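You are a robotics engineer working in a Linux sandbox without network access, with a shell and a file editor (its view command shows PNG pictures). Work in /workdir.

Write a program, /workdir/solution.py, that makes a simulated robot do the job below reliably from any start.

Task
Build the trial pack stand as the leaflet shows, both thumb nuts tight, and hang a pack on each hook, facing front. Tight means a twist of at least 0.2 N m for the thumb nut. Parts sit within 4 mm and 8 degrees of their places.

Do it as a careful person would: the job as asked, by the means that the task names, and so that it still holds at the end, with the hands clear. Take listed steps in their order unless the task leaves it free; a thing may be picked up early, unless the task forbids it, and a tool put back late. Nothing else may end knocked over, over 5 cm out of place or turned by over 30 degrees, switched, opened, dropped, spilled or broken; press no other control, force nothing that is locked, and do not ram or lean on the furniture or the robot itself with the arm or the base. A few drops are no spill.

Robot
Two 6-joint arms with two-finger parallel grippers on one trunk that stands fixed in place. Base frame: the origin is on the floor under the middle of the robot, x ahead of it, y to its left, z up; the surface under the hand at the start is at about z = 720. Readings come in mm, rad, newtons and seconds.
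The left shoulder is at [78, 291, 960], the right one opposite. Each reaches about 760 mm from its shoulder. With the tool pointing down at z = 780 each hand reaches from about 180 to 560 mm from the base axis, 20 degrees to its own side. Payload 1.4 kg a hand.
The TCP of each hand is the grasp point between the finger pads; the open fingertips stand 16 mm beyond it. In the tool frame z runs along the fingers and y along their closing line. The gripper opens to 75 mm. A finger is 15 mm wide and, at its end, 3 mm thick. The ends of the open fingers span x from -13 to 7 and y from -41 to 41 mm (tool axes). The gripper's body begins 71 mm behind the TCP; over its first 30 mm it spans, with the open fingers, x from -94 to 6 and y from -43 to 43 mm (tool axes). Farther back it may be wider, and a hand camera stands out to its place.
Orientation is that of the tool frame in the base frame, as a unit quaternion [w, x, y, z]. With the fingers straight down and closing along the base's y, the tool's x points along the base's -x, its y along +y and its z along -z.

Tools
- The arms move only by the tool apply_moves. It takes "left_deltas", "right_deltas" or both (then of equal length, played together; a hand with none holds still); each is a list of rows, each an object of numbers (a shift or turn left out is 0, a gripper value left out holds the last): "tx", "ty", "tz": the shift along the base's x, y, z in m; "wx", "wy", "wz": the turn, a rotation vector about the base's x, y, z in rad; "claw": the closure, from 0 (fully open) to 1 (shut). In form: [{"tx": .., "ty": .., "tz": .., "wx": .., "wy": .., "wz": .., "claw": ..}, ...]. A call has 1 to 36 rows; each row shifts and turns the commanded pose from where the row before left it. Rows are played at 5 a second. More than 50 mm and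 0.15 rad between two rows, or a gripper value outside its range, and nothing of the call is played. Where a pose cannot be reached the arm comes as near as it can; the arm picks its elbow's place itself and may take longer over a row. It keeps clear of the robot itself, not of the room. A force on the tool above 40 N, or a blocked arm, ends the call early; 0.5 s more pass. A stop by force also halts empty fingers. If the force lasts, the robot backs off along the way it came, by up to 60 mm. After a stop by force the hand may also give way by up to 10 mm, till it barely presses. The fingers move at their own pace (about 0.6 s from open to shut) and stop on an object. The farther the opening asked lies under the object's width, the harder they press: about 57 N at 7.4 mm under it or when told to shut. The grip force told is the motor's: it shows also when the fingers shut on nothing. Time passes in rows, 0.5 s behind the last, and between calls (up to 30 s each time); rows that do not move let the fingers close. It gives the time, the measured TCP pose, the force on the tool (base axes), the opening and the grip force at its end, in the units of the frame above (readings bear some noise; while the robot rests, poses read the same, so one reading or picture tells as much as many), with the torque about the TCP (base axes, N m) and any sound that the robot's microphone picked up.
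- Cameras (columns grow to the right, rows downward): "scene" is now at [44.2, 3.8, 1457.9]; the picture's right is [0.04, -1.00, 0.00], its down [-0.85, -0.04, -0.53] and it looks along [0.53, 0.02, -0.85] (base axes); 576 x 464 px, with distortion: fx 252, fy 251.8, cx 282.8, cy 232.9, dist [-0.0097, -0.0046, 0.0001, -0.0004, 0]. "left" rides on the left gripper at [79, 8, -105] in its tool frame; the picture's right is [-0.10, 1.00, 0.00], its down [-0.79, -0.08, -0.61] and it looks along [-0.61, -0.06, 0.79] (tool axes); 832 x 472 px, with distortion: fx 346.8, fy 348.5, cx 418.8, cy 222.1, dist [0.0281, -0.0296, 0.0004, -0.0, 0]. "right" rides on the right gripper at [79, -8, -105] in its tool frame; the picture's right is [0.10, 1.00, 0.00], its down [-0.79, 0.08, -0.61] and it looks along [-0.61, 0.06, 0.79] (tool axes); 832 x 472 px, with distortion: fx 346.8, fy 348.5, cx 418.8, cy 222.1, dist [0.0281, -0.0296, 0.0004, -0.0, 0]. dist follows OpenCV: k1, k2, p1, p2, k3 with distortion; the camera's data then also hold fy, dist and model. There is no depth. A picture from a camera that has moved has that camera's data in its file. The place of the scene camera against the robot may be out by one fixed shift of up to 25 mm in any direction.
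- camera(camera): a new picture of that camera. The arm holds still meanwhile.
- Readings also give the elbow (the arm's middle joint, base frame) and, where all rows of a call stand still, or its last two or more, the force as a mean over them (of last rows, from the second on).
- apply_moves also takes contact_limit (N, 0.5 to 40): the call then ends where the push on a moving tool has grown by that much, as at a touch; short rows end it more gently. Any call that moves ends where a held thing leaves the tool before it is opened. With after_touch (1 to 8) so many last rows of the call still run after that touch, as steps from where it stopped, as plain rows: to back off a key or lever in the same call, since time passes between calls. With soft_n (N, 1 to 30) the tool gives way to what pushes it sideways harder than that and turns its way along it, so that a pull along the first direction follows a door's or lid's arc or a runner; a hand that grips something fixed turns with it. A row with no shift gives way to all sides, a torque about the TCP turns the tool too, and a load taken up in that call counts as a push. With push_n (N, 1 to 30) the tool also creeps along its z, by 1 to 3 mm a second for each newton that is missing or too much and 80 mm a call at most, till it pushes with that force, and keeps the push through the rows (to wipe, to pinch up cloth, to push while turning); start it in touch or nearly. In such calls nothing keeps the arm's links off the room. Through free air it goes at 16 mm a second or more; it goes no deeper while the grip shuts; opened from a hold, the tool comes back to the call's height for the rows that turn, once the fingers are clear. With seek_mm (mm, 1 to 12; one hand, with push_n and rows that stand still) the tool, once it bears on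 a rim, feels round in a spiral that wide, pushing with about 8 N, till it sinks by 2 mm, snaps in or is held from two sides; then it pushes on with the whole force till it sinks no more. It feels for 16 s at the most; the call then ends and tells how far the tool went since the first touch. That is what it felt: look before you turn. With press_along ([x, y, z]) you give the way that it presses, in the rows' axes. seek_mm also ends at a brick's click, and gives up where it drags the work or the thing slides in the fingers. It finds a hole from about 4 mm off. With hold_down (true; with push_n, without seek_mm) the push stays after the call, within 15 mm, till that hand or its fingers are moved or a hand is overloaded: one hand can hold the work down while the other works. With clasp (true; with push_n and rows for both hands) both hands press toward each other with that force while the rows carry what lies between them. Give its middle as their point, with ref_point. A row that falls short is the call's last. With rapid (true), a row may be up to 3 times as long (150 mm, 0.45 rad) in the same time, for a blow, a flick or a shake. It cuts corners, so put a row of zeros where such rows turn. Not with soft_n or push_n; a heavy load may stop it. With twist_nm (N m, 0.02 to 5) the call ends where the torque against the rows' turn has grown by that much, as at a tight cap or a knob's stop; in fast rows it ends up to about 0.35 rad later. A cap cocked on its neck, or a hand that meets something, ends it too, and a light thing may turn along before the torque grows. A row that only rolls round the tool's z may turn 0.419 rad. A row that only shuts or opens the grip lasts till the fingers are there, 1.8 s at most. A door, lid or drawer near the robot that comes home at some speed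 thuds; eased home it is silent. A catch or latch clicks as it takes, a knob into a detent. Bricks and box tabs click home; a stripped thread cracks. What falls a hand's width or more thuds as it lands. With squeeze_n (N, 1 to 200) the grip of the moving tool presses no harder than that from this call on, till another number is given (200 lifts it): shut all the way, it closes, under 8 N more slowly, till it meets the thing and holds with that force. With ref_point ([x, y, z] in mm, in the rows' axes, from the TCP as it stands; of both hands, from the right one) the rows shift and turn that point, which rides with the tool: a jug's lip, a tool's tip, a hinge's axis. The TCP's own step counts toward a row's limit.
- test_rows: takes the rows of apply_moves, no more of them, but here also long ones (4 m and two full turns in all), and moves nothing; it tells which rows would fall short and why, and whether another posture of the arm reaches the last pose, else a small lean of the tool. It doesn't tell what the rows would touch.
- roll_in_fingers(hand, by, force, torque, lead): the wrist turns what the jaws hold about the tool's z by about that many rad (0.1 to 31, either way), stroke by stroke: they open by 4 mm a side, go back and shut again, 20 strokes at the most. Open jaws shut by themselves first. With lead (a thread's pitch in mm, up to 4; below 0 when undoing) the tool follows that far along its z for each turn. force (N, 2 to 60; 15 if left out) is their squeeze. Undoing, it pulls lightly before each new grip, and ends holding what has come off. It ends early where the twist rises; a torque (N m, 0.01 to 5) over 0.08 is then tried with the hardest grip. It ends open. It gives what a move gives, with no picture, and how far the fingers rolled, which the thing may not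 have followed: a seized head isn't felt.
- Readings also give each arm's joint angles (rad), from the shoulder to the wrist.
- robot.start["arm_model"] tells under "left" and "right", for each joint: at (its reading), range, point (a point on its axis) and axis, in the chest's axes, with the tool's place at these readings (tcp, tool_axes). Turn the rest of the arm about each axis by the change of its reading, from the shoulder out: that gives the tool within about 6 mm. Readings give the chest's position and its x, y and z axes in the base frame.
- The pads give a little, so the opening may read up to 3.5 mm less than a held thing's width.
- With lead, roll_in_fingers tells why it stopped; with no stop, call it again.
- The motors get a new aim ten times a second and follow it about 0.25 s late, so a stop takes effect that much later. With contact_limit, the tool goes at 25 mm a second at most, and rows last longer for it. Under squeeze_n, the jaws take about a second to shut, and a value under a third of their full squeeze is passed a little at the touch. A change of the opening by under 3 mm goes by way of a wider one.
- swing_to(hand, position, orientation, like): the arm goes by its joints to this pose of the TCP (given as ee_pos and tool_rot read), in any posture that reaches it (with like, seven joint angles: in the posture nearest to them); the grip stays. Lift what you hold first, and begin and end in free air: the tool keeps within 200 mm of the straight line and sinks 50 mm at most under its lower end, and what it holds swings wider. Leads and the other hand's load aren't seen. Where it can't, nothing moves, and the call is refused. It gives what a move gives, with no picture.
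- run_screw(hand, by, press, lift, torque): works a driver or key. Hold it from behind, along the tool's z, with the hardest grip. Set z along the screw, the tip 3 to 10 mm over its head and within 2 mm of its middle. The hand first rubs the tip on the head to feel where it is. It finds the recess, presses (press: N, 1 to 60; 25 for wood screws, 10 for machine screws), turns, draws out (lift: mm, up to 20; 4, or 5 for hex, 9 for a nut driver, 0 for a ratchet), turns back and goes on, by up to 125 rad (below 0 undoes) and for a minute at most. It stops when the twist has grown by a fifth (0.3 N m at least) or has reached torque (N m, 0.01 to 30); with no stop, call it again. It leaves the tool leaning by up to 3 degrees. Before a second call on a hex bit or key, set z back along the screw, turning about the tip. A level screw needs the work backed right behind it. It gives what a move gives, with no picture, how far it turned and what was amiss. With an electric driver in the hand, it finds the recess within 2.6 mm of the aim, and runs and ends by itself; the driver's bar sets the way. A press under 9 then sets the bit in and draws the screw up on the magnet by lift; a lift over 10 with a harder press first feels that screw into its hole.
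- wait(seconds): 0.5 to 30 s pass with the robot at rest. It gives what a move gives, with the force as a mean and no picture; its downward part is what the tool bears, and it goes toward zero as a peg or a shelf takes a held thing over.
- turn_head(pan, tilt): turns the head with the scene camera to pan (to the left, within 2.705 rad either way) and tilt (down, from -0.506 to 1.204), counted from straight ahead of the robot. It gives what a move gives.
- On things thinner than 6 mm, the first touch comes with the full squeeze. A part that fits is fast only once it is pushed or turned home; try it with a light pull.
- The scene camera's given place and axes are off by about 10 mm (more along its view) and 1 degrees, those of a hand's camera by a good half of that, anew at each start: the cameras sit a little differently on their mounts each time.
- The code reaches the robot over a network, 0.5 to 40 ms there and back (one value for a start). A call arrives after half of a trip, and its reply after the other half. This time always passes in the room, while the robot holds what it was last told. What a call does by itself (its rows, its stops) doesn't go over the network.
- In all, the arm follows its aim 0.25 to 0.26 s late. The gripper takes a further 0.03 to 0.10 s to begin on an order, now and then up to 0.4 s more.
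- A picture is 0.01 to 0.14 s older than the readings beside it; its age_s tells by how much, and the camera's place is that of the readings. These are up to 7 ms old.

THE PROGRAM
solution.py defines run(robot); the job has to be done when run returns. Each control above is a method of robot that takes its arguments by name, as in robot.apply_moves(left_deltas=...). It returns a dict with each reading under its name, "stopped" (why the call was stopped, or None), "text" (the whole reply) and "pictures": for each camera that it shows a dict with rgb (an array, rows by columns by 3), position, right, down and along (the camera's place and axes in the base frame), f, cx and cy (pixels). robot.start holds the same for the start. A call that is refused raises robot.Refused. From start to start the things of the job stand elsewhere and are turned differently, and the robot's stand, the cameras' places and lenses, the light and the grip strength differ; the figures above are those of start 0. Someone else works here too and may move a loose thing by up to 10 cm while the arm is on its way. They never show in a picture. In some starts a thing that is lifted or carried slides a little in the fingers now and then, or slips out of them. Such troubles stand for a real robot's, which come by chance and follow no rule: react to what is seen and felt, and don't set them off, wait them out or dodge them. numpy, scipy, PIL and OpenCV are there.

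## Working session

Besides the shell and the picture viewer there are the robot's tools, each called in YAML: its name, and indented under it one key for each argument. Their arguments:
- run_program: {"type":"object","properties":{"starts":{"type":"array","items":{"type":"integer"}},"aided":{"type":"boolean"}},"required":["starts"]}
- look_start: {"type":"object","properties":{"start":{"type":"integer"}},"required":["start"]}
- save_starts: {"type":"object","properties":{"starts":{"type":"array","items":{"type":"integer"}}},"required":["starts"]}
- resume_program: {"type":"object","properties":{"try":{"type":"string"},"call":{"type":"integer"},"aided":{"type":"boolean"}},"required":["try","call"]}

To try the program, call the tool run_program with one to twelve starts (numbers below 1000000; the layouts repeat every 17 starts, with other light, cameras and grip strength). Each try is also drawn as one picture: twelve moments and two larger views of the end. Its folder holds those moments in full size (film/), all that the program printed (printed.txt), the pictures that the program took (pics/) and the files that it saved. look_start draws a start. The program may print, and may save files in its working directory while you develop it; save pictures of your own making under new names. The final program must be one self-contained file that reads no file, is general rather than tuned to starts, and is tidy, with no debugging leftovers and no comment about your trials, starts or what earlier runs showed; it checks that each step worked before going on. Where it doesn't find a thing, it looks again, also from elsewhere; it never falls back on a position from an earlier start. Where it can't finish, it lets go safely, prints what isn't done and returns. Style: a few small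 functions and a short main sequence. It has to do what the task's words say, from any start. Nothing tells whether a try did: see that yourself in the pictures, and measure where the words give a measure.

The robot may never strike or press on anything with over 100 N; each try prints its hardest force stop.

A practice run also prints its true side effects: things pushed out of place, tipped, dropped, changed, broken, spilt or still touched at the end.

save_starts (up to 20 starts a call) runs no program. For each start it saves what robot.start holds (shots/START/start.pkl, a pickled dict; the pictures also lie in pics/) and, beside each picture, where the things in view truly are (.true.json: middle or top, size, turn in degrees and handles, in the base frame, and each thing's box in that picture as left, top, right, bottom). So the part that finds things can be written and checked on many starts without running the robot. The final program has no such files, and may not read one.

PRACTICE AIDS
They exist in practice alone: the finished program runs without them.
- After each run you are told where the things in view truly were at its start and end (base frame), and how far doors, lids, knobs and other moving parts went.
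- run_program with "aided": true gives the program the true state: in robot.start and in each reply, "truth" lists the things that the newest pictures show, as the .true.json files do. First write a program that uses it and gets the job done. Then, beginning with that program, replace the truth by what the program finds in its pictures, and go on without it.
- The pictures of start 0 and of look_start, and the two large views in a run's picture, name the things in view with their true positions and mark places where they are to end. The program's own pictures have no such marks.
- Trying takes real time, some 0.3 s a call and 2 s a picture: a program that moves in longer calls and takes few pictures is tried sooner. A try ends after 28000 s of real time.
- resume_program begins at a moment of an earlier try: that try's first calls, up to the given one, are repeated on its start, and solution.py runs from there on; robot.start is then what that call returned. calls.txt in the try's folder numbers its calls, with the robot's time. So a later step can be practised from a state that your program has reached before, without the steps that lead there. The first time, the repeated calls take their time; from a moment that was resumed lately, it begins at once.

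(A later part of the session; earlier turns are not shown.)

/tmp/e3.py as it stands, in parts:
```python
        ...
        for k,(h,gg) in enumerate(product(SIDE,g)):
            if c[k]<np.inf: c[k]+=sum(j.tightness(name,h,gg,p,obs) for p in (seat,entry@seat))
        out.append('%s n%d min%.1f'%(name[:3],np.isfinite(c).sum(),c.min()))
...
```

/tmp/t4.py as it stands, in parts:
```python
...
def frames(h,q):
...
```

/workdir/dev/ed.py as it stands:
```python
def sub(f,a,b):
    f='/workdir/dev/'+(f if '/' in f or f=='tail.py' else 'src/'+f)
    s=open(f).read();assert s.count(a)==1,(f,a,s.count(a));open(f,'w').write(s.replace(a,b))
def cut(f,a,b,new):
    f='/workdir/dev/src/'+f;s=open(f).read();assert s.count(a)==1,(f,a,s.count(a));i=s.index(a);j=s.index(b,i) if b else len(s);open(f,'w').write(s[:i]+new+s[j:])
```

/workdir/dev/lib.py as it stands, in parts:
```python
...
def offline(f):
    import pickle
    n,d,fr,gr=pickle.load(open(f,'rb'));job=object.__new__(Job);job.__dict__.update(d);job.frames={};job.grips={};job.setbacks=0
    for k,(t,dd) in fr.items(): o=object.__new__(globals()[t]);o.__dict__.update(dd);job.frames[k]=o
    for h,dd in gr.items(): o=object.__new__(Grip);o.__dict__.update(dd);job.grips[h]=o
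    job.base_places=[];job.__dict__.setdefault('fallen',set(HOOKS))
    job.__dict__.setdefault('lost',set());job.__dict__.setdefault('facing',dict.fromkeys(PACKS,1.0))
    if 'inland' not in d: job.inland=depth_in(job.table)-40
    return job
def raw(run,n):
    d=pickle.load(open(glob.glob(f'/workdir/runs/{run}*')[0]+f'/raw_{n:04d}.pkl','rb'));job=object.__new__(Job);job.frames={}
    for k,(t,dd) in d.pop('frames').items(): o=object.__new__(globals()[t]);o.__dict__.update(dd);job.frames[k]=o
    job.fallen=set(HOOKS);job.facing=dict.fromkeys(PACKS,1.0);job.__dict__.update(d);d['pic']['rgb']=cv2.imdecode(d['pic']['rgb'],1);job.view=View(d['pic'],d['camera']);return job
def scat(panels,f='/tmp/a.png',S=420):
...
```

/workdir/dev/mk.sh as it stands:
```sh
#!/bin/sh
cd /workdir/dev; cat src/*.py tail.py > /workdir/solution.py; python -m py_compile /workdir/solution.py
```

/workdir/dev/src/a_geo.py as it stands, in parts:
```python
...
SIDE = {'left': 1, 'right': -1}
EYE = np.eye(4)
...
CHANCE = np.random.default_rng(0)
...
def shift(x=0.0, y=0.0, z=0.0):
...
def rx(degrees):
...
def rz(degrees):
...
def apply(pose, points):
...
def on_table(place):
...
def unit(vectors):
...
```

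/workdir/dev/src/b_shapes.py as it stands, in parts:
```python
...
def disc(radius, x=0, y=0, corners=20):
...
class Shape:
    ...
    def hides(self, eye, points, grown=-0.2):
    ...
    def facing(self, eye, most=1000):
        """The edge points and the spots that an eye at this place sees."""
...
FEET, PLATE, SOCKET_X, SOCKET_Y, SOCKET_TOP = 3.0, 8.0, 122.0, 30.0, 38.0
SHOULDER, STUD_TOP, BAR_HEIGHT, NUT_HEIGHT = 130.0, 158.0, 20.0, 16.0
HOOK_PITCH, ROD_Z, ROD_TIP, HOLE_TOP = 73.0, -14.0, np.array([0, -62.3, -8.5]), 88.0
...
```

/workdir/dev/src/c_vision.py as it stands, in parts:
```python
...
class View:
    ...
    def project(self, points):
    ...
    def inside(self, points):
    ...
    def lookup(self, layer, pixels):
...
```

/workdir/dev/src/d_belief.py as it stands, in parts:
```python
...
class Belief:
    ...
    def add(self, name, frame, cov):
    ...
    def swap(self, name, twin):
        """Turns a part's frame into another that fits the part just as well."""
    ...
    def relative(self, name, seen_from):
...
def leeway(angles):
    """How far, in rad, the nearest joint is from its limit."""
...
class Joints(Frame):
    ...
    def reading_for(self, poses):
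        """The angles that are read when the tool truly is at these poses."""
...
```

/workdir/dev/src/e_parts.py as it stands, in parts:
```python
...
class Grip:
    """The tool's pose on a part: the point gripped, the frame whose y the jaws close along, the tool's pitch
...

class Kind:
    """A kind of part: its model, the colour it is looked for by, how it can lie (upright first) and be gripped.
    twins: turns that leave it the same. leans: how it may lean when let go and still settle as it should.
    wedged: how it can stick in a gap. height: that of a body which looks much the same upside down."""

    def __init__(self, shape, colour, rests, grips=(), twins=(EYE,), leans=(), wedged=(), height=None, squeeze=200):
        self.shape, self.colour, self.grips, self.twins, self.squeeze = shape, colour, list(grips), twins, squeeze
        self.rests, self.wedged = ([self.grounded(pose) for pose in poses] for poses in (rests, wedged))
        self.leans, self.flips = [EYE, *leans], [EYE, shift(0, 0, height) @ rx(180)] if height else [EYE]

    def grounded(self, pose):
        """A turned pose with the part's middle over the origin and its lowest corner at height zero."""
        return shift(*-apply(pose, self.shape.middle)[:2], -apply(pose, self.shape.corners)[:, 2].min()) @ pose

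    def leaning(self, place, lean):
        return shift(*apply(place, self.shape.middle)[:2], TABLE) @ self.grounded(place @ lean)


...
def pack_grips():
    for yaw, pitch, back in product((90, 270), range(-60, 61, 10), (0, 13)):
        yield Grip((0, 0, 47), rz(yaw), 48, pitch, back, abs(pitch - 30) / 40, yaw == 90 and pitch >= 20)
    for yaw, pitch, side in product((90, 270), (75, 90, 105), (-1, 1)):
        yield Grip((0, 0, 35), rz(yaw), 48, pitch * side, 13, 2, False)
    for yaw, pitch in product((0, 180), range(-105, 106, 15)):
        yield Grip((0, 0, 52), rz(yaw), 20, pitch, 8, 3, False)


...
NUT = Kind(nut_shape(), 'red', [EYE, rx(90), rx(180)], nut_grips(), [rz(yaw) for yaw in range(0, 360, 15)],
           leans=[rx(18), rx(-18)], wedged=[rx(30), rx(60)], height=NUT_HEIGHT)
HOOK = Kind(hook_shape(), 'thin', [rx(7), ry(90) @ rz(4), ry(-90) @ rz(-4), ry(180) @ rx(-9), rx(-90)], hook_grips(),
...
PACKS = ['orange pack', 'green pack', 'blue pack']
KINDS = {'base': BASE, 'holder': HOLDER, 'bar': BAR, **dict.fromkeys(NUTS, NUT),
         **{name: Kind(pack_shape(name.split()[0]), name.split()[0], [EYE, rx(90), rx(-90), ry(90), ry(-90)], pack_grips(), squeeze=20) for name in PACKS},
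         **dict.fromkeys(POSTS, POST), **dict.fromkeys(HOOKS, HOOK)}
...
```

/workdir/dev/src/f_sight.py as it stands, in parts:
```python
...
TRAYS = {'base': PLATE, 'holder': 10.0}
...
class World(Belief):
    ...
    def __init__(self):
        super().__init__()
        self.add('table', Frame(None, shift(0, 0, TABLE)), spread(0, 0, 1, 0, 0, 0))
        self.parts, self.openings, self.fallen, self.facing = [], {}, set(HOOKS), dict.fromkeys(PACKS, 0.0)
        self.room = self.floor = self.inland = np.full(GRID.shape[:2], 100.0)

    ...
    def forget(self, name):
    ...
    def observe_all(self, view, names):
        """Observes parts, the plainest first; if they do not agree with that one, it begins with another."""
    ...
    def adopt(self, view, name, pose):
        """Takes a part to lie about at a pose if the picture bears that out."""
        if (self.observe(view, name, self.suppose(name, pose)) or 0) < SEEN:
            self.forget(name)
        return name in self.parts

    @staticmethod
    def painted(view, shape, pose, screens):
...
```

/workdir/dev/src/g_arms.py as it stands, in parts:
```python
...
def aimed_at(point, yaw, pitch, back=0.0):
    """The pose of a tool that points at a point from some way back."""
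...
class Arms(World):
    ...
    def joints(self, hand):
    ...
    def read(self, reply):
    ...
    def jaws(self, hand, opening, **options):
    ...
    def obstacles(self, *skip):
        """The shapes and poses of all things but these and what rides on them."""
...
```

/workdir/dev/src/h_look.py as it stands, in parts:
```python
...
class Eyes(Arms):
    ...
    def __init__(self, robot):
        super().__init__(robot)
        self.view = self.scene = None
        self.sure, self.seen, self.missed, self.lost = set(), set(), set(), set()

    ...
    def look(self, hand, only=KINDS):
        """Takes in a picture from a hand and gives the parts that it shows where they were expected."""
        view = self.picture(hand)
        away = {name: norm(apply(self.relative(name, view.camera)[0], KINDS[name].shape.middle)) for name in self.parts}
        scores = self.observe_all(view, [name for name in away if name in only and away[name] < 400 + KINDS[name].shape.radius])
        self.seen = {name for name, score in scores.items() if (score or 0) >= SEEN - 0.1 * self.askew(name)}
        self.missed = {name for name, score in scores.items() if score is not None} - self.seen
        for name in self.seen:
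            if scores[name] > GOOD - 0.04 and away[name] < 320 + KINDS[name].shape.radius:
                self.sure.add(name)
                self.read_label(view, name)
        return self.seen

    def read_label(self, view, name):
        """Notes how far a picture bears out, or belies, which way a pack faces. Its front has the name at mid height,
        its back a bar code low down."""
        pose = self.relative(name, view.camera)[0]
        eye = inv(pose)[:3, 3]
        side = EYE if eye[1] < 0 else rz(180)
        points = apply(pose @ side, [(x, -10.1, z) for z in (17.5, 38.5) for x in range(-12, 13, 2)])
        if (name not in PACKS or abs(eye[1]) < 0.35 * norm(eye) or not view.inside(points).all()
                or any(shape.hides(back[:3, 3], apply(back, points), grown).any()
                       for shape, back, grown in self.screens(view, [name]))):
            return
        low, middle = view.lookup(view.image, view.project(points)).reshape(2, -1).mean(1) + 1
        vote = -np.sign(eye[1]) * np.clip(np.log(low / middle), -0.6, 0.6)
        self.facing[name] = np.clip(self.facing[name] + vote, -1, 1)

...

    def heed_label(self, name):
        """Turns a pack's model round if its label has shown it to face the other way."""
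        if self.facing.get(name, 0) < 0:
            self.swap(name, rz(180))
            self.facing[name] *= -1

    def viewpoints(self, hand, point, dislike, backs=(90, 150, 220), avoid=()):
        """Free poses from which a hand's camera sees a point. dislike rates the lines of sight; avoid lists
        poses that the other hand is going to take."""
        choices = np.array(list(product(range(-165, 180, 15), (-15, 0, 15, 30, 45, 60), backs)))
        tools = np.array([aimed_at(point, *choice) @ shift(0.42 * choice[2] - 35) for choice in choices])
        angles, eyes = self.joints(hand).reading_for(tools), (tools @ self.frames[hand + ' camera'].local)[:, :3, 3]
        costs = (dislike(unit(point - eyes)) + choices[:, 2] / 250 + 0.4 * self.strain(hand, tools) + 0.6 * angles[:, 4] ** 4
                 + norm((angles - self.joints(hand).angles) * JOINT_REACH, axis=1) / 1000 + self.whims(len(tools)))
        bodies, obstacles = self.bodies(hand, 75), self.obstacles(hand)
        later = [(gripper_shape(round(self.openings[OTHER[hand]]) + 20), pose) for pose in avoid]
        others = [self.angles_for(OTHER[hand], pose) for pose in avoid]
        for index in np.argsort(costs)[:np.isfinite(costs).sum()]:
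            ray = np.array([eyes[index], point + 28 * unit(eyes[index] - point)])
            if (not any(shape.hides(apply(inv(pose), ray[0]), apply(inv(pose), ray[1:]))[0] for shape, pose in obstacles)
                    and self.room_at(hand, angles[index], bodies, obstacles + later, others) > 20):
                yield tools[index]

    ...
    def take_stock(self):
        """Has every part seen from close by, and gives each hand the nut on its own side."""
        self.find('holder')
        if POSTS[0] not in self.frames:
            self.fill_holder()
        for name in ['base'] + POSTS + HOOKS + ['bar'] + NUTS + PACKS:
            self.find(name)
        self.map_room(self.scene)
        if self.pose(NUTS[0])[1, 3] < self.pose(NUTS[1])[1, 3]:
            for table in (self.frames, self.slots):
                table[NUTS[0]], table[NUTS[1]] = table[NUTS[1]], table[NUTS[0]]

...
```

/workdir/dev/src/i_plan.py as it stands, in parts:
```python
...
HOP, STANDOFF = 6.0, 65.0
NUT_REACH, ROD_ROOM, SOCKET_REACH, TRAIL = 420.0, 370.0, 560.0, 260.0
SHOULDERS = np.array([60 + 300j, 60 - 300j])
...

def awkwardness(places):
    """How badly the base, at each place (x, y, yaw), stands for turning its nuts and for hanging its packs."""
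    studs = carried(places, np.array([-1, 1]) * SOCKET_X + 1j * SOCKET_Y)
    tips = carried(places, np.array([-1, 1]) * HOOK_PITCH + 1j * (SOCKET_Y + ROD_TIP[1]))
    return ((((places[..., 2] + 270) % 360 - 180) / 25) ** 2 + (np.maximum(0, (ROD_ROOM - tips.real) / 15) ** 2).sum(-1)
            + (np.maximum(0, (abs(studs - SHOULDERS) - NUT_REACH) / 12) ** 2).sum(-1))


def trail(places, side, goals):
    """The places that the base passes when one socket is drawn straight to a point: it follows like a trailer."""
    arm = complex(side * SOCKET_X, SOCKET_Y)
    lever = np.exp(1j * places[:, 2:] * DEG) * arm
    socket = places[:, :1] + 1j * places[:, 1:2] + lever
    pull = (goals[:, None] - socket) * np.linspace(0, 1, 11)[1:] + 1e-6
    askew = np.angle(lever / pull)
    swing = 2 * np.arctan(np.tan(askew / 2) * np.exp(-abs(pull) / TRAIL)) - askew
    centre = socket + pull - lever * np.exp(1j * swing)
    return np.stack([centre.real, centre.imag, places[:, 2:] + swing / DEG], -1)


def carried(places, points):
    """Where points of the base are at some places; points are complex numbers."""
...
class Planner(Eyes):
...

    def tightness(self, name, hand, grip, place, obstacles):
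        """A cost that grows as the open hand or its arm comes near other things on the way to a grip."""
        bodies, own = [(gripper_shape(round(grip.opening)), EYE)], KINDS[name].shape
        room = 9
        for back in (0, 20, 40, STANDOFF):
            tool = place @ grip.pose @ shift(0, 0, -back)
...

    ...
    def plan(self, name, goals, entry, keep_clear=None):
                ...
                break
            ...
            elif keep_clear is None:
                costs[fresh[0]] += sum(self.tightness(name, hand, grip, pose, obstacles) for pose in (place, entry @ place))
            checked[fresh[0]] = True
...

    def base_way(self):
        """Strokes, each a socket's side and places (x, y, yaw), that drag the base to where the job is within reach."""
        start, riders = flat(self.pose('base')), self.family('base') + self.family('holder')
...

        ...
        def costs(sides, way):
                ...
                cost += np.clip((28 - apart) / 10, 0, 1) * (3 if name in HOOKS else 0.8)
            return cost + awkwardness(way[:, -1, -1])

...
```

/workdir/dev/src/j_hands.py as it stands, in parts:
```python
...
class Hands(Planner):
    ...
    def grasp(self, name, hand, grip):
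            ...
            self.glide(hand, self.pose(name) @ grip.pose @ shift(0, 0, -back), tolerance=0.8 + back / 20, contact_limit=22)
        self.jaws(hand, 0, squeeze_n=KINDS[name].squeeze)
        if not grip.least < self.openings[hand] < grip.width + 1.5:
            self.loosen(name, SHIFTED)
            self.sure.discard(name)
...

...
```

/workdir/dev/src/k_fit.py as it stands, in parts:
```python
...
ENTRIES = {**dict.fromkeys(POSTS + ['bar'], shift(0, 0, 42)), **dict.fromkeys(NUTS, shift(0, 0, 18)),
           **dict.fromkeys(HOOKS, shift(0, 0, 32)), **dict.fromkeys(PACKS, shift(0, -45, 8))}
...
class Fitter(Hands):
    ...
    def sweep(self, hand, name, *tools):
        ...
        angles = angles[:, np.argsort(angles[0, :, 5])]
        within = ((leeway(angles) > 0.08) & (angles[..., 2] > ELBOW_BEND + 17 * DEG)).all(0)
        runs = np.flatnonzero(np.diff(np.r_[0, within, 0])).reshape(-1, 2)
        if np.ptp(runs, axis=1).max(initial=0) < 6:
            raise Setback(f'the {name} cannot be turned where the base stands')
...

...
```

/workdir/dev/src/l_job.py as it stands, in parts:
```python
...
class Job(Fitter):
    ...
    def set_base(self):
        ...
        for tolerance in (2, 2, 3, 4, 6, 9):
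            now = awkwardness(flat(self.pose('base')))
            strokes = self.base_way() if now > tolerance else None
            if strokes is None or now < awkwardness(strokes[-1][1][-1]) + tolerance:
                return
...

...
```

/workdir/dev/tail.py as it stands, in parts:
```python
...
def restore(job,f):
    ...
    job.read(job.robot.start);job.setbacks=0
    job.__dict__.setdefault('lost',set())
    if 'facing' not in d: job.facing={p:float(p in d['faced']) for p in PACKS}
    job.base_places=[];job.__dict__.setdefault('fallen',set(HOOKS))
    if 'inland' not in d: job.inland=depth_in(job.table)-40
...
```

```bash
cd /workdir/dev; python3 - <<'E'
from ed import sub, cut
# reach per hand
sub('i_plan.py',"NUT_REACH, ROD_ROOM, SOCKET_REACH, TRAIL = 420.0, 370.0, 560.0, 260.0","NUT_LEVEL, ROD_ROOM, SOCKET_REACH, TRAIL = 918.0, 362.0, 560.0, 260.0")
cut('i_plan.py','def awkwardness(places):','def trail(','')
sub('i_plan.py','''    def base_way(self):
''','''    def nut_reach(self, hand):
        """How far from its shoulder a hand can point straight down at a nut."""
        reaches = np.arange(380, 421, 4.0)
        tools = np.array([aimed_at((60 + reach, 300 * SIDE[hand], NUT_LEVEL), 0, 0) for reach in reaches])
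        return reaches[leeway(self.joints(hand).reading_for(tools)) > 0.08].max(initial=380)

    def awkwardness(self, places):
        """How badly the base, at each place (x, y, yaw), stands for turning its nuts and for hanging its packs."""
        studs = carried(places, np.array([-1, 1]) * SOCKET_X + 1j * SOCKET_Y)
        tips = carried(places, np.array([-1, 1]) * HOOK_PITCH + 1j * (SOCKET_Y + ROD_TIP[1]))
        beyond = abs(studs - SHOULDERS) - [self.nut_reach(hand) for hand in SIDE]
        faults = np.maximum(0, beyond / 12) ** 2 + np.maximum(0, (ROD_ROOM - tips.real) / 15) ** 2
        return (((places[..., 2] + 270) % 360 - 180) / 25) ** 2 + faults.sum(-1)

    def base_way(self):
''')
sub('i_plan.py',"return cost + awkwardness(way","return cost + self.awkwardness(way")
sub('l_job.py',"now = awkwardness(","now = self.awkwardness(")
sub('l_job.py',"now < awkwardness(","now < self.awkwardness(")
# entry check with little standoff
sub('i_plan.py',"def tightness(self, name, hand, grip, place, obstacles):","def tightness(self, name, hand, grip, place, obstacles, backs=(0, 20, 40, STANDOFF)):")
sub('i_plan.py',"for back in (0, 20, 40, STANDOFF):","for back in backs:")
sub('i_plan.py',"                costs[fresh[0]] += sum(self.tightness(name, hand, grip, pose, obstacles) for pose in (place, entry @ place))",
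"""                costs[fresh[0]] += (self.tightness(name, hand, grip, place, obstacles)
                                    + self.tightness(name, hand, grip, entry @ place, obstacles, (0, 35)))""")
# sweeps
sub('k_fit.py',"within = ((leeway(angles) > 0.08) &","within = ((leeway(angles) > 0.04) & (abs(angles[..., 5]) < 1.98) &")
sub('k_fit.py',"max(initial=0) < 6:","max(initial=0) < 4:")
E
grep -n "within = " src/k_fit.py; grep -n "^HIGHEST" src/d_belief.py; python3 /tmp/e3.py; grep -n "def swap" -A10 src/d_belief.py; grep -n "def nut_shape" -A14 src/b_shapes.py
```

```text
182:        within = ((leeway(angles) > 0.04) & (abs(angles[..., 5]) < 1.98) & (angles[..., 2] > ELBOW_BEND + 17 * DEG)).all(0)
90:HIGHEST = np.array([2.5, 2.05, 3.05, 1.535, 1.53, 2.059])
-90 340 [307.7 307.7] [357.5 357.5] ['ora n0 mininf', 'gre n0 mininf', 'blu n0 mininf', 'fir n10 min1.1']
-90 355 [322.7 322.7] [370.6 370.6] ['ora n0 mininf', 'gre n2 min0.6', 'blu n0 mininf', 'fir n9 min1.2']
-90 370 [337.7 337.7] [383.8 383.8] ['ora n0 mininf', 'gre n2 min0.6', 'blu n0 mininf', 'fir n10 min1.3']
-90 385 [352.7 352.7] [397.1 397.1] ['ora n2 min1.5', 'gre n6 min0.6', 'blu n2 min0.8', 'fir n10 min1.4']
-90 400 [367.7 367.7] [410.6 410.6] ['ora n2 min1.5', 'gre n6 min0.6', 'blu n2 min0.8', 'fir n8 min1.5']
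-90 415 [382.7 382.7] [424.2 424.2] ['ora n6 min1.5', 'gre n10 min0.7', 'blu n6 min0.8', 'fir n8 min1.6']
-105 340 [327.7 289.9] [361.1 369.7] ['ora n0 mininf', 'gre n0 mininf', 'blu n0 mininf', 'fir n14 min0.9']
-105 355 [342.7 304.9] [375.2 381.1] ['ora n2 min3.1', 'gre n2 min0.7', 'blu n0 mininf', 'fir n13 min1.0']
-105 370 [357.7 319.9] [389.5 392.7] ['ora n2 min1.5', 'gre n6 min0.7', 'blu n0 mininf', 'fir n13 min1.1']
-105 385 [372.7 334.9] [403.8 404.6] ['ora n2 min1.5', 'gre n6 min0.7', 'blu n0 mininf', 'fir n12 min1.3']
-105 400 [387.7 349.9] [418.1 416.6] ['ora n6 min1.3', 'gre n6 min0.7', 'blu n2 min1.1', 'fir n10 min1.5']
-105 415 [402.7 364.9] [432.5 428.9] ['ora n8 min1.0', 'gre n10 min0.6', 'blu n2 min0.8', 'fir n9 min2.0']
41:    def swap(self, name, twin):
42-        """Turns a part's frame into another that fits the part just as well."""
43-        slot, carry = self.slots[name], adjoint(inv(twin))
44-        self.frames[name].local = self.frames[name].local @ twin
45-        self.cov[slot] = carry @ self.cov[slot]
46-        self.cov[:, slot] = self.cov[:, slot] @ carry.T
47-
48-    def fade(self, name, kept, cov):
49-        """Lets a frame that is a passing error drift back toward none."""
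50-        frame, slot = self.frames[name], self.slots[name]
51-        frame.local = twist(kept * untwist(frame.local))
161:def nut_shape():
162-    shape = Shape(2)
163-    shape.prism(disc(13.5, corners=32), 0, NUT_HEIGHT)
164-    shape.outline(disc(3.2, corners=14), 0, rx(180))
165-    shape.paint('red', [-6, 6], [-6, 6], NUT_HEIGHT)
166-    shape.paint('red', [-6, 6], [-6, 6], 0, rx(180))
167-    for yaw in range(0, 360, 45):
168-        shape.paint('red', [0], [8], 13.5, rz(yaw) @ rx(90))
169-        shape.paint('pale', [23], [0], 0, rz(yaw))
170-    return shape.finish()
171-
172-
173-def hook_shape():
174-    """The origin lies on the top of the bar that the hook hangs on."""
175-    shape = Shape(2, contrast=5)
```

```bash
cd /workdir/dev; python3 - <<'E'
from ed import sub, cut
cut('h_look.py','    def read_label(self, view, name):','    def viewpoints','''    def read_face(self, view, name):
        """Notes how far a picture bears out, or belies, which way a part faces."""
        face, pose = KINDS[name].face, self.relative(name, view.camera)[0]
        slant = unit(inv(pose)[:3, 3]) @ face.normal if face else 0
        if abs(slant) < 0.35:
            return
        points = apply(pose @ (EYE if slant > 0 else face.flip), face.probe + face.beside)
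        screens = self.screens(view, [name])
        if view.inside(points).all() and not any(shape.hides(back[:3, 3], apply(back, points), grown).any()
                                                 for shape, back, grown in screens):
            probe, beside = view.lookup(view.image, view.project(points)).reshape(2, -1).mean(1) + 1
            vote = np.sign(slant) * np.clip(np.log(probe / beside) + face.bias, -0.6, 0.6)
            self.facing[name] = np.clip(self.facing[name] + vote, -1, 1)

    def unread(self, name):
        return bool(KINDS[name].face) and abs(self.facing[name]) < 0.2

    def heed_face(self, name):
        """Turns a part's model round if it has been seen to face the other way."""
        if self.facing[name] < 0:
            self.swap(name, KINDS[name].face.flip)
            self.facing[name] *= -1

''')
import re
for f in ('h_look.py','j_hands.py'):
    s=open('src/'+f).read().replace('read_label','read_face').replace('heed_label','heed_face');open('src/'+f,'w').write(s)
sub('h_look.py',"for table in (self.frames, self.slots):","for table in (self.frames, self.slots, self.facing):")
sub('f_sight.py',"dict.fromkeys(PACKS, 0.0)","dict.fromkeys(KINDS, 0.0)")
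sub('e_parts.py','''class Kind:''','''# What tells the two sides of a part apart: the turn that swaps them, the way the front faces, and points that are
# brighter against those beside them in front than behind; bias centres the logarithm of that ratio.
Face = namedtuple('Face', 'flip normal probe beside bias')
LABEL = Face(rz(180), (0, -1, 0), *([(x, -10.1, z) for x in range(-12, 13, 2)] for z in (17.5, 38.5)), 0.0)
CROWN = Face(shift(0, 0, NUT_HEIGHT) @ rx(180), (0, 0, 1),
             *([(x, y, NUT_HEIGHT + 0.1) for x, y in disc(radius, corners=8)] for radius in (1.2, 7)), 0.35)


class Kind:''')
sub('e_parts.py',"wedged=(), height=None, squeeze=200):","wedged=(), height=None, face=None,\n                 squeeze=200):")
sub('e_parts.py',"        self.rests, self.wedged =","        self.face = face\n        self.rests, self.wedged =")
sub('e_parts.py',"wedged=[rx(30), rx(60)], height=NUT_HEIGHT)","wedged=[rx(30), rx(60)], height=NUT_HEIGHT, face=CROWN)")
sub('e_parts.py',"pack_grips(), squeeze=20)","pack_grips(), face=LABEL, squeeze=20)")
# a part that has been handled and then is missing has fallen
sub('h_look.py',"self.sure, self.seen, self.missed, self.lost = set(), set(), set(), set()","self.sure, self.seen, self.missed, self.lost, self.touched = (set() for _ in range(5))")
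sub('h_look.py',"""        self.forget(name)
        self.sure.discard(name)
        for view in self.searches""","""        self.forget(name)
        self.sure.discard(name)
        self.fallen |= {name} & self.touched - set(TRAYS)
        for view in self.searches""")
sub('j_hands.py',"        self.jaws(hand, 0, squeeze_n=KINDS[name].squeeze)\n","        self.jaws(hand, 0, squeeze_n=KINDS[name].squeeze)\n        self.touched.add(name)\n")
sub('tail.py',"job.__dict__.setdefault('lost',set())","job.__dict__.setdefault('lost',set());job.__dict__.setdefault('touched',set())")
sub('tail.py',"    if 'facing' not in d: job.facing={p:float(p in d['faced']) for p in PACKS}\n","    job.facing={**dict.fromkeys(KINDS,0.0),**job.facing}\n")
sub('lib.py',"job.__dict__.setdefault('facing',dict.fromkeys(PACKS,1.0))","job.facing={**dict.fromkeys(KINDS,1.0),**d.get('facing',{})};job.__dict__.setdefault('touched',set())")
sub('lib.py',"job.facing=dict.fromkeys(PACKS,1.0)","job.facing=dict.fromkeys(KINDS,1.0)")
E
sed -i 's/for p in (seat,entry@seat))/for p in (seat,))+j.tightness(name,h,gg,entry@seat,obs,(0,35))/' /tmp/e3.py; python3 /tmp/e3.py; grep -n "def disc" -A4 src/b_shapes.py
cat > /tmp/e5.py <<'E'
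import sys;sys.path.insert(0,'/workdir/dev')
from lib import *
import re
for run in sys.argv[1:]:
    log=open(f'/workdir/runs/{run}/log.txt').read();out=[]
    for n,line in re.findall(r'#(\d+) \w+ camera (.*)',log):
        for name,key in (('first nut','firn'),('second nut','secn')):
            m=re.search(key+r':(\d+)',line)
            if m and int(m[1])>=58 and CHANCE.uniform()<0.3:
                j=raw(run,int(n));j.fallen=set();j.observe_all(j.view,j.names);j.facing[name]=0
                if norm(j.relative(name,j.view.camera)[0][:3,3])<335: j.read_face(j.view,name);out.append('%.1f'%j.facing[name])
    print(run,*out)
E
timeout 500 python3 /tmp/e5.py 050_start30 050_start44
```

```text
-90 340 [307.7 307.7] [357.5 357.5] ['ora n0 mininf', 'gre n0 mininf', 'blu n0 mininf', 'fir n10 min1.1']
-90 355 [322.7 322.7] [370.6 370.6] ['ora n0 mininf', 'gre n2 min0.6', 'blu n0 mininf', 'fir n9 min1.2']
-90 370 [337.7 337.7] [383.8 383.8] ['ora n0 mininf', 'gre n2 min0.6', 'blu n0 mininf', 'fir n10 min1.3']
-90 385 [352.7 352.7] [397.1 397.1] ['ora n2 min1.5', 'gre n6 min0.6', 'blu n2 min0.8', 'fir n10 min1.4']
-90 400 [367.7 367.7] [410.6 410.6] ['ora n6 min1.5', 'gre n10 min0.6', 'blu n6 min0.8', 'fir n8 min1.5']
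-90 415 [382.7 382.7] [424.2 424.2] ['ora n10 min1.1', 'gre n14 min0.7', 'blu n10 min0.8', 'fir n8 min1.6']
-105 340 [327.7 289.9] [361.1 369.7] ['ora n0 mininf', 'gre n0 mininf', 'blu n0 mininf', 'fir n14 min0.9']
-105 355 [342.7 304.9] [375.2 381.1] ['ora n2 min3.3', 'gre n2 min0.7', 'blu n0 mininf', 'fir n13 min1.0']
-105 370 [357.7 319.9] [389.5 392.7] ['ora n2 min1.5', 'gre n6 min0.7', 'blu n0 mininf', 'fir n13 min1.1']
-105 385 [372.7 334.9] [403.8 404.6] ['ora n8 min1.5', 'gre n6 min0.7', 'blu n0 mininf', 'fir n12 min1.3']
-105 400 [387.7 349.9] [418.1 416.6] ['ora n10 min1.0', 'gre n10 min0.7', 'blu n2 min0.8', 'fir n10 min1.5']
-105 415 [402.7 364.9] [432.5 428.9] ['ora n9 min1.0', 'gre n14 min0.6', 'blu n6 min0.8', 'fir n9 min2.0']
11:def disc(radius, x=0, y=0, corners=20):
12-    angles = np.arange(corners) * 2 * np.pi / corners
13-    return np.c_[x + radius * np.cos(angles), y + radius * np.sin(angles)]
14-
15-
050_start30 0.3 0.3 0.3 0.4 0.4 0.4 0.4 0.4 0.4 0.3 0.4 0.0 0.0 0.4 0.4 0.4 0.3 0.3 0.3 0.4 0.4 0.4 0.4 0.3 0.0 0.0 0.0 0.0 0.5 0.0 0.0 0.0 0.0 0.0 0.0 0.0 0.0
050_start44 0.3 0.0 0.3 0.4 0.2 0.0 0.4 0.4 0.4 0.3 0.5 0.5 0.5 0.5 0.4 0.3 0.4 0.4 0.4 0.4 0.3 0.4 0.4 0.4 0.3 0.0 0.1 0.0 -0.1 -0.1 0.0 0.0 0.0 0.0 0.0 0.0 0.0 0.0 0.0 0.0 0.0 0.0 0.0 0.0 0.4Traceback (most recent call last):
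  File "<stdin>", line 55, in <module>
  File "/workdir/dev/ed.py", line 3, in sub
    s=open(f).read();assert s.count(a)==1,(f,a,s.count(a));open(f,'w').write(s.replace(a,b))
      ~~~~^^^
FileNotFoundError: [Errno 2] No such file or directory: '/workdir/dev/src/lib.py'
```

```bash
cd /workdir/dev; python3 - <<'E'
from ed import sub
sub('./lib.py',"job.__dict__.setdefault('facing',dict.fromkeys(PACKS,1.0))","job.facing={**dict.fromkeys(KINDS,1.0),**d.get('facing',{})};job.__dict__.setdefault('touched',set())")
sub('./lib.py',"job.facing=dict.fromkeys(PACKS,1.0)","job.facing=dict.fromkeys(KINDS,1.0)")
E
cat > /tmp/e4.py <<'E'
import sys;sys.path.insert(0,'/workdir/dev')
from lib import *
j=offline(sorted(glob.glob('/workdir/runs/050_start31/ck_*'))[-1])
for n in list(j.parts):
    if n in PACKS+['holder']: j.forget(n)
for yaw,y in ((-90,0),(-105,70)):
  for x in (355,370,385,400):
    B=on_table((x,y,yaw));j.frames['base'].local=inv(j.pose('table'))@B
    name,h='blue pack','right'
    seat=j.seat(name);entry=seat@ENTRIES[name]@inv(seat);obs=j.obstacles(name,*SIDE)
    for z in (47,38):
      print(yaw,x,z,end=' ')
      for pitch in (25,30,35,40):
        g=Grip((0,0,z),rz(90),48,pitch,13)
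        print('p%d'%pitch,'%.1f %.1f'%(j.tightness(name,h,g,seat,obs),j.tightness(name,h,g,entry@seat,obs,(0,35))),end=' | ')
      print()
E
python3 /tmp/e4.py
cat > /tmp/e6.py <<'E'
import sys;sys.path.insert(0,'/workdir/dev')
from lib import *
import re
ims=[]
for run in sys.argv[1:]:
    log=open(f'/workdir/runs/{run}/log.txt').read();out=[]
    for n,line in re.findall(r'#(\d+) \w+ camera (.*)',log):
        for name,key in (('first nut','firn'),('second nut','secn')):
            m=re.search(key+r':(\d+)',line)
            if m and int(m[1])>=58 and int(n)>480 and len(ims)<12:
                j=raw(run,int(n));j.fallen=set();j.observe_all(j.view,[k for k in j.names if k in('base','bar',name)]);j.facing[name]=0
                P=j.relative(name,j.view.camera)[0]
                if norm(P[:3,3])<335:
                    j.read_face(j.view,name)
                    if j.facing[name]!=0 and j.facing[name]<0.15:
                        u,v=j.view.project(apply(P,[(0,0,16)]))[0].astype(int);c=np.pad(j.view.image,((40,40),(40,40),(0,0)))[v:v+80,u:u+80]
                        ims.append(cv2.resize(c.astype(np.uint8)[::-1,::-1,::-1],(240,240)));print(n,name,round(j.facing[name],2),round(unit(inv(P)[:3,3])[2],2))
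cv2.imwrite('/tmp/a.png',np.hstack(ims[:6]))
E
timeout 500 python3 /tmp/e6.py 050_start44
```

```text
-90 355 47 p25 inf 0.0 | p30 inf 0.1 | p35 2.0 inf | p40 0.0 inf | 
-90 355 38 p25 inf 0.0 | p30 inf 1.6 | p35 inf inf | p40 1.3 inf | 
-90 370 47 p25 inf 0.0 | p30 inf 0.0 | p35 2.0 0.0 | p40 0.0 inf | 
-90 370 38 p25 inf 0.0 | p30 inf 0.0 | p35 inf 1.0 | p40 1.3 inf | 
-90 385 47 p25 inf 0.0 | p30 inf 0.0 | p35 2.0 0.0 | p40 0.0 0.0 | 
-90 385 38 p25 inf 0.0 | p30 inf 0.0 | p35 inf 0.0 | p40 1.3 1.1 | 
-90 400 47 p25 inf 0.0 | p30 inf 0.0 | p35 2.0 0.0 | p40 0.0 0.0 | 
-90 400 38 p25 inf 0.0 | p30 inf 0.0 | p35 inf 0.0 | p40 1.3 0.0 | 
-105 355 47 p25 inf 0.0 | p30 inf inf | p35 2.0 inf | p40 1.1 inf | 
-105 355 38 p25 inf 2.1 | p30 inf inf | p35 inf inf | p40 inf inf | 
-105 370 47 p25 inf 0.0 | p30 inf 0.8 | p35 2.0 inf | p40 0.0 inf | 
-105 370 38 p25 inf 0.0 | p30 inf 2.3 | p35 inf inf | p40 1.3 inf | 
-105 385 47 p25 inf 0.0 | p30 inf 0.0 | p35 2.0 0.0 | p40 0.0 inf | 
-105 385 38 p25 inf 0.0 | p30 inf 0.0 | p35 inf 1.7 | p40 1.3 inf | 
-105 400 47 p25 inf 0.0 | p30 inf 0.0 | p35 2.0 0.0 | p40 0.0 0.0 | 
-105 400 38 p25 inf 0.0 | p30 inf 0.0 | p35 inf 0.0 | p40 1.3 1.2 | 
865 second nut 0.07 0.89
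873 second nut -0.13 0.84
878 second nut -0.17 0.82
887 second nut -0.03 0.75
```

View /tmp/a.png

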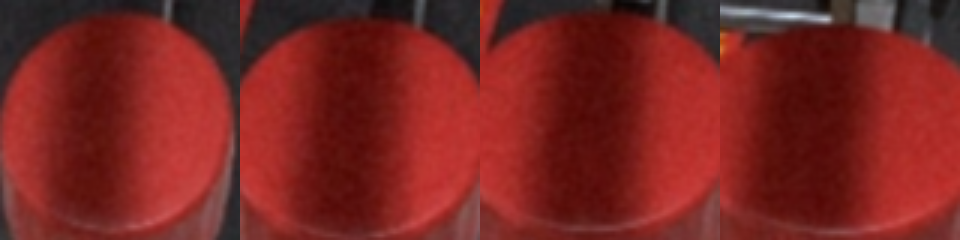

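```bash
cd /workdir/dev; python3 - <<'E'
from ed import sub, cut
cut('e_parts.py','# What tells the two sides','class Kind:','''# What tells the two sides of a part apart: the turn that swaps them, the way the front faces, two sets of points on it,
# and a ratio of their brightness that is over one in front and under one behind. A pack has its name at mid height
# in front and a bar code low down behind; a nut has a plain top and a hole below.
Face = namedtuple('Face', 'flip normal points ratio')
LABEL = Face(rz(180), (0, -1, 0), [(x, -10.1, z) for z in (17.5, 38.5) for x in range(-12, 13, 2)],
             lambda low, middle: low.mean() / middle.mean())
CROWN = Face(shift(0, 0, NUT_HEIGHT) @ rx(180), (0, 0, 1),
             [(x, y, NUT_HEIGHT + 0.1) for radius in (1.2, 7) for x, y in disc(radius, corners=12)],
             lambda middle, ring: 1.4 * middle.mean() / ring.min())


''')
sub('h_look.py',"face.probe + face.beside)","face.points)")
sub('h_look.py',"""            probe, beside = view.lookup(view.image, view.project(points)).reshape(2, -1).mean(1) + 1
            vote = np.sign(slant) * np.clip(np.log(probe / beside) + face.bias, -0.6, 0.6)
""","""            brightness = view.lookup(view.image, view.project(points)).mean(1).reshape(2, -1) + 1
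            vote = np.sign(slant) * np.clip(np.log(face.ratio(*brightness)), -0.6, 0.6)
""")
sub('e_parts.py',"product((90, 270), range(-60, 61, 10), (0, 13)):\n        yield Grip((0, 0, 47)","product((90, 270), (*range(-60, 61, 10), 35), (0, 13)):\n        yield Grip((0, 0, 47)")
E
timeout 500 python3 /tmp/e5.py 050_start44
python3 - <<'E'
# hole ratio on the upside-down nut of 052_start60
import cv2,numpy as np
for f,(u,v,r) in {'678_right':(430,304,26),'702_right':(436,257,34)}.items():
    im=cv2.imread(f'/workdir/runs/052_start60/pics/{f}.png')[::-1,::-1].astype(float).mean(2)
    sub=cv2.GaussianBlur(im,(0,0),1.5)[v-25:v+5,u-15:u+15];y,x=np.unravel_index(sub.argmin(),sub.shape);y+=v-25;x+=u-15
    a=np.arange(12)*np.pi/6;k=r/13.5
    print(f,x,y,im[y,x],[int(im[int(y+7*k*.75*np.sin(t)),int(x+7*k*np.cos(t))]) for t in a],[int(im[int(round(y+1.2*k*.75*np.sin(t))),int(round(x+1.2*k*np.cos(t)))]) for t in a])
E
echo "whole(job,'survey','take_stock','set_base','clear_stand')" > script.py; ./mk.sh
```

```text
050_start44 0.4 0.0 0.6 0.6 0.6 0.6 0.6 0.6 0.4 0.4 0.6 0.4 0.6 0.5 0.6 0.6 0.4 0.4 0.0 0.4 0.6 0.0 0.0 0.0 0.0 0.0 0.0 0.0 0.0 0.0 0.0 0.0 0.0 0.4
678_right 431 296 9.666666666666666 [68, 72, 76, 76, 75, 70, 67, 65, 67, 58, 57, 62] [12, 10, 11, 12, 10, 11, 13, 13, 12, 11, 11, 12]
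702_right 433 254 6.0 [46, 56, 58, 59, 59, 53, 47, 32, 30, 30, 33, 36] [7, 8, 8, 9, 6, 7, 8, 6, 8, 8, 6, 9]
```

run_program:
  starts: [58,60]
  aided: true

```text
start 58: the program ran to its end; ended at 543 s after 241 calls; force stops 0; side effects: none; picture: runs/053_start58/film.png
truly, at the start (base frame, mm): stand base middle [420.0, 123.0, 739.0], turned 80.0 degrees; stand post middle [471.0, -107.0, 809.0], turned -66.0 degrees; stand post middle [504.0, -179.0, 809.0], turned -66.0 degrees; crossbar middle [274.0, 142.0, 731.0], turned -81.0 degrees; display hook middle [347.0, -83.0, 727.0], turned -141.0 degrees; vitamin d pack middle [391.0, 462.0, 767.0], turned -15.0 degrees; display hook middle [402.0, -182.0, 755.0], turned -66.0 degrees; probiotic pack middle [196.0, 243.0, 767.0], turned -45.0 degrees; display hook middle [424.0, -229.0, 755.0], turned -66.0 degrees; melatonin pack middle [426.0, 312.0, 767.0], turned -94.0 degrees; thumb nut middle [205.0, 139.0, 728.0], turned -4.0 degrees; thumb nut middle [249.0, -34.0, 728.0], turned -143.0 degrees; parts holder middle [433.0, -168.0, 742.0], turned -66.0 degrees; ginkgo bottle middle [355.0, -340.0, 761.0], turned -90.0 degrees; biotin bottle middle [255.0, -340.0, 758.0], turned -105.0 degrees; leaflet middle [658.0, 26.0, 853.0], turned -89.0 degrees
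truly, at the end (base frame, mm): stand base middle [420.0, 123.0, 739.0], turned 80.0 degrees; stand post middle [471.0, -107.0, 809.0], turned -66.0 degrees; stand post middle [504.0, -179.0, 809.0], turned -66.0 degrees; crossbar middle [309.0, 201.0, 731.0], turned -77.0 degrees; display hook middle [347.0, -83.0, 727.0], turned -141.0 degrees; vitamin d pack middle [391.0, 462.0, 767.0], turned -15.0 degrees; display hook middle [402.0, -182.0, 755.0], turned -66.0 degrees; probiotic pack middle [289.0, 462.0, 767.0], turned 14.0 degrees; display hook middle [424.0, -229.0, 755.0], turned -66.0 degrees; melatonin pack middle [323.0, 414.0, 767.0], turned -130.0 degrees; thumb nut middle [534.0, 443.0, 728.0], turned -177.0 degrees; thumb nut middle [249.0, -34.0, 728.0], turned -143.0 degrees; magnesium bottle middle [225.0, -425.0, 764.0], turned -80.0 degrees; brown carton left bottom flap middle [245.0, -580.0, 728.0], turned to 0.0 degrees (shut 90.0, open 0.0); turmeric bottle middle [315.0, -425.0, 763.0], turned -65.0 degrees; brown carton front bottom flap middle [241.0, -610.0, 722.0], turned to 0.0 degrees (shut 90.0, open 0.0)
truly, parts that move: brown carton left bottom flap turns from 90 (shut) to 0 (open) degrees: 0 at the start, 0 to 0 on the way, 0 at the end; brown carton front bottom flap turns from 90 (shut) to 0 (open) degrees: 0 at the start, 0 to 0 on the way, 0 at the end
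Setback: the bar is not where it was.
Setback: there is no way to take the bar to its place.
Setback: there is no way to take the bar to its place.
Setback: there is no way to take the bar to its place.
Setback: there is no way to take the bar to its place.
Setback: there is no way to take the bar to its place.
Setback: there is no way to take the bar to its place.
Not done: left post, right post, bar, first nut, second nut, first hook, second hook, third hook, orange pack, green pack, blue pack.
calls 241 time 480

start 60: the program ran to its end; ended at 887 s after 593 calls; force stops 0; side effects: none; picture: runs/053_start60/film.png
truly, at the start (base frame, mm): stand base middle [544.0, 116.0, 739.0], turned -102.0 degrees; stand post middle [522.0, -89.0, 809.0], turned -79.0 degrees; stand post middle [537.0, -168.0, 809.0], turned -79.0 degrees; crossbar middle [315.0, 39.0, 731.0], turned -81.0 degrees; display hook middle [395.0, -65.0, 731.0], turned 40.0 degrees; vitamin d pack middle [263.0, 409.0, 767.0], turned -119.0 degrees; display hook middle [437.0, -146.0, 755.0], turned -79.0 degrees; probiotic pack middle [305.0, 240.0, 767.0], turned -90.0 degrees; display hook middle [447.0, -197.0, 755.0], turned -79.0 degrees; melatonin pack middle [373.0, 319.0, 767.0], turned 48.0 degrees; thumb nut middle [240.0, 327.0, 728.0], turned -22.0 degrees; thumb nut middle [243.0, 115.0, 728.0], turned 99.0 degrees; turmeric bottle middle [365.0, -425.0, 763.0], turned -65.0 degrees; cranberry bottle middle [455.0, -425.0, 762.0], turned -98.0 degrees; magnesium bottle middle [275.0, -425.0, 764.0], turned -80.0 degrees; ginkgo bottle middle [405.0, -340.0, 761.0], turned -90.0 degrees
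truly, at the end (base frame, mm): stand base middle [406.0, 101.0, 739.0], turned -108.0 degrees; stand post middle [472.0, 208.0, 807.0], turned -20.0 degrees; stand post middle [397.0, -24.0, 807.0], turned -20.0 degrees; crossbar middle [435.0, 93.0, 869.0], turned -108.0 degrees; display hook middle [381.0, 452.0, 730.0], turned -47.0 degrees; vitamin d pack middle [263.0, 409.0, 767.0], turned -119.0 degrees; display hook middle [437.0, -146.0, 755.0], turned -79.0 degrees; probiotic pack middle [305.0, 240.0, 767.0], turned -90.0 degrees; display hook middle [447.0, -197.0, 755.0], turned -79.0 degrees; melatonin pack middle [373.0, 319.0, 767.0], turned 48.0 degrees; thumb nut middle [472.0, 208.0, 886.0], turned 142.0 degrees; thumb nut middle [375.0, -4.0, 736.0], turned 168.0 degrees; magnesium bottle middle [275.0, -425.0, 764.0], turned -80.0 degrees; brown carton left bottom flap middle [295.0, -580.0, 728.0], turned to 0.0 degrees (shut 90.0, open 0.0); brown carton front bottom flap middle [291.0, -610.0, 722.0], turned to 0.0 degrees (shut 90.0, open 0.0); biotin bottle middle [305.0, -340.0, 758.0], turned -105.0 degrees
truly, parts that move: brown carton left bottom flap turns from 90 (shut) to 0 (open) degrees: 0 at the start, 0 to 0 on the way, 0 at the end; brown carton front bottom flap turns from 90 (shut) to 0 (open) degrees: 0 at the start, 0 to 0 on the way, 0 at the end
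The first nut is tight: it bears 0.37 N m.
Setback: the fingers did not close on the second nut as they should.
Setback: there is no way to take the second nut to its place.
Setback: there is no way to take the second nut to its place.
Setback: there is no way to take the second nut to its place.
Setback: there is no way to take the second nut to its place.
Setback: there is no way to take the second nut to its place.
Setback: there is no way to take the second nut to its place.
Not done: second nut, first hook, second hook, third hook, orange pack, green pack, blue pack.
calls 593 time 796
```

```bash
cd /workdir/dev; ./lg 053_start60 'checkpoint second nut' 210 | head -120
```

```text
==== checkpoint second nut call 468
#468 fit second nut
#468 start_nut second nut
#468 fetch second nut
#468 plan second nut [ 0.1 0. 18. ] 
#468 grasp second nut right grip(p0 w27 b9)
#468 travel left [ 135.2 506.7 1000. ]
#470 travel right [241.5 115. 804.2] 
 #474 right basb:74 secn:90 lefp:64 grep:83 sup80
 #477 right basb:69 secn:87 sup75
#488 check_load right
 #489 right basb:66 secn:88 sup75
#489 plan second nut [ 0.1 0. 18. ] 
#489 present right
#489 travel right [398.5 -22.8 928.2]
#491 check_load right
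 #492 right basb:85 barb:61 grep:79 rigp:73 lefp:73 holh:89 secn:95 firn:89 sup81
#492 engage right 
#492 watch right 
#492 travel left [256.5 13.9 981.5] 
 #495 left holh:74 barb:80 rigp:80 lefp:78 firn:86 secn:87
 ray az -16 el -24 d 298
 WATCH [-4. -3.7 33.6] [-0.7 0.7 0.4] sd 2.42 ERR [-0.2 0.5 1.6]
#495 travel left [435.2 117.1 981.5] 
 #499 left holh:76 barb:77 rigp:77 secn:-
 ray az -106 el -23 d 297
 WATCH [-4.2 -3.5 33.5] [-0.7 0.6 0.5] sd 2.35 ERR [-0.3 0.7 1.5]
#499 check_load right
 #500 right basb:84 barb:67 grep:78 rigp:67 lefp:71 holh:89 secn:95 firn:69 sup77
#500 travel left [435. 117. 981.3] 
 #503 left holh:76 barb:75 rigp:76 secn:-
 ray az -106 el -24 d 298
 WATCH [-4.8 -3.7 29.8] [-0.6 0.5 0.5] sd 0.90 ERR [-1. 0.4 -2.2]
#503 check_load right
 #504 right basb:85 barb:67 grep:78 rigp:70 lefp:71 holh:89 secn:96 firn:70 sup79
#505 sink right 
 #513 left barb:80 rigp:94 secn:-
#513 check_load right
 #514 right basb:84 barb:65 grep:78 rigp:78 lefp:66 holh:89 secn:95 sup84
 GLANCE [0.5 0.8 4.1] [ 0. -0.2 0.4] sd 0.79 ERR [-1.5 -0.3 -1.9]
#514 sink right 
 #520 left barb:77 rigp:81 secn:-
#520 check_load right
 #521 right basb:74 barb:72 grep:75 rigp:67 lefp:67 holh:90 secn:94 sup76
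 GLANCE [ 0.1 4.5 -3.3] [ 2. -0.1 0.4] sd 1.87 ERR [-1. 0.3 -3.3]
#521 travel left [ 135.2 506.7 1000. ]
 #528 right basb:73 grep:78 barb:71 rigp:91 lefp:63 secn:0 holh:90 sup84
 !! fit the fingers did not close on the second nut as they should
==== checkpoint setback call 530
#530 recover
==== checkpoint second nut call 532
#532 fit second nut
#532 examine base
#532 travel right [ 135.2 -506.7 1000. ]
#535 travel left [359.1 147.7 876.5] 
 #538 left basb:87 holh:84 lefp:63 barb:76 firn:82 sup79
 ray az -47 el -54 d 279
#538 examine second nut
#538 travel left [ 135.2 506.7 1000. ]
#540 travel right [373.8 -65. 968.8] 
 #543 right rigp:71 basb:94 barb:69 lefp:78 secn:0 sup82
 ray az 60 el -37 d 209
#543 travel right [351.5 -11.8 968.7] 
 #546 right holh:79 barb:64 lefp:63 thih:81 sech:82 basb:85 secn:0 firn:81 rigp:78 sup72
 ray az -15 el -37 d 213
#546 examine second nut
#546 travel right [349.9 -24.2 963.2] 
 #549 right holh:79 barb:64 basb:85 lefp:63 rigp:65 thih:76 sech:78 secn:0 firn:77 sup80
 ray az -0 el -36 d 212
#549 travel right [397.4 -50.2 972.8] 
 #552 right basb:91 barb:81 rigp:80 lefp:76 secn:0 firn:90 sup78
 ray az 91 el -53 d 212
#552 locate second nut
#552 travel right [412. -88.6 857.6] 
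 #555 right basb:76 holh:80 rigp:70 barb:73 sup66
 ray az 106 el -52 d 278
 RESOLVE second nut 1 True 0.029 [374.6 -4.7 736.1] [ 0. 0.1 -10. ]
#555 travel right [341.7 -61.7 873.8] 
 #558 right basb:87 holh:83 rigp:77 barb:71 lefp:86 secn:86 sech:89 sup83
 ray az 60 el -52 d 277
#558 travel right [328.3 41.8 874. ] 
 #561 right basb:79 holh:82 barb:64 rigp:72 sech:80 thih:80 secn:83 lefp:80 sup71
 ray az -46 el -52 d 274
#561 travel right [ 135.2 -506.7 1000. ]
#563 travel left [403.8 103.7 934.3] 
 #566 left holh:87 basb:91 barb:66 rigp:67 secn:86 sech:83 sup84
 ray az -106 el -54 d 354
 RESOLVE second nut 3 True 0.222 [374.8 -5. 736.5] [ 0.1 -0.1 -10. ]
 TRUE second nut [375.0, -4.0, 736.0] 168.0 180 err [-0.2 -1. 0.5] 0.1
#566 start_nut second nut
#566 fetch second nut
#566 plan second nut [ 0.1 0. 18. ] 
 !! plan there is no way to take the second nut to its place
==== checkpoint setback call 566
#566 recover
#566 make_room second nut
==== checkpoint second nut call 566
#566 fit second nut
#566 examine base
#566 travel left [348.4 68.2 876.3] 
 #569 left basb:75 holh:83 grep:79 blup:80 barb:78 rigp:76 lefp:65 sech:77 secn:89 orap:86 sup49
 ray az 28 el -54 d 275
#569 start_nut second nut
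#569 fetch second nut
#569 plan second nut [ 0.1 0. 18. ] 
 !! plan there is no way to take the second nut to its place
==== checkpoint setback call 569
#569 recover
#569 make_room second nut
==== checkpoint second nut call 569
#569 fit second nut
#569 examine base
#569 travel left [313.9 153.9 927.8] 
 #572 left basb:89 holh:83 barb:70 lefp:70 secn:88 firn:- sup82
 ray az -31 el -54 d 341
#572 examine second nut
#572 travel left [ 135.2 506.7 1000. ]
#574 travel right [ 318.8 -102.4 934. ] 
 #577 right basb:89 holh:85 barb:76 rigp:76 sech:84 secn:84 sup85
 ray az 60 el -52 d 355
```

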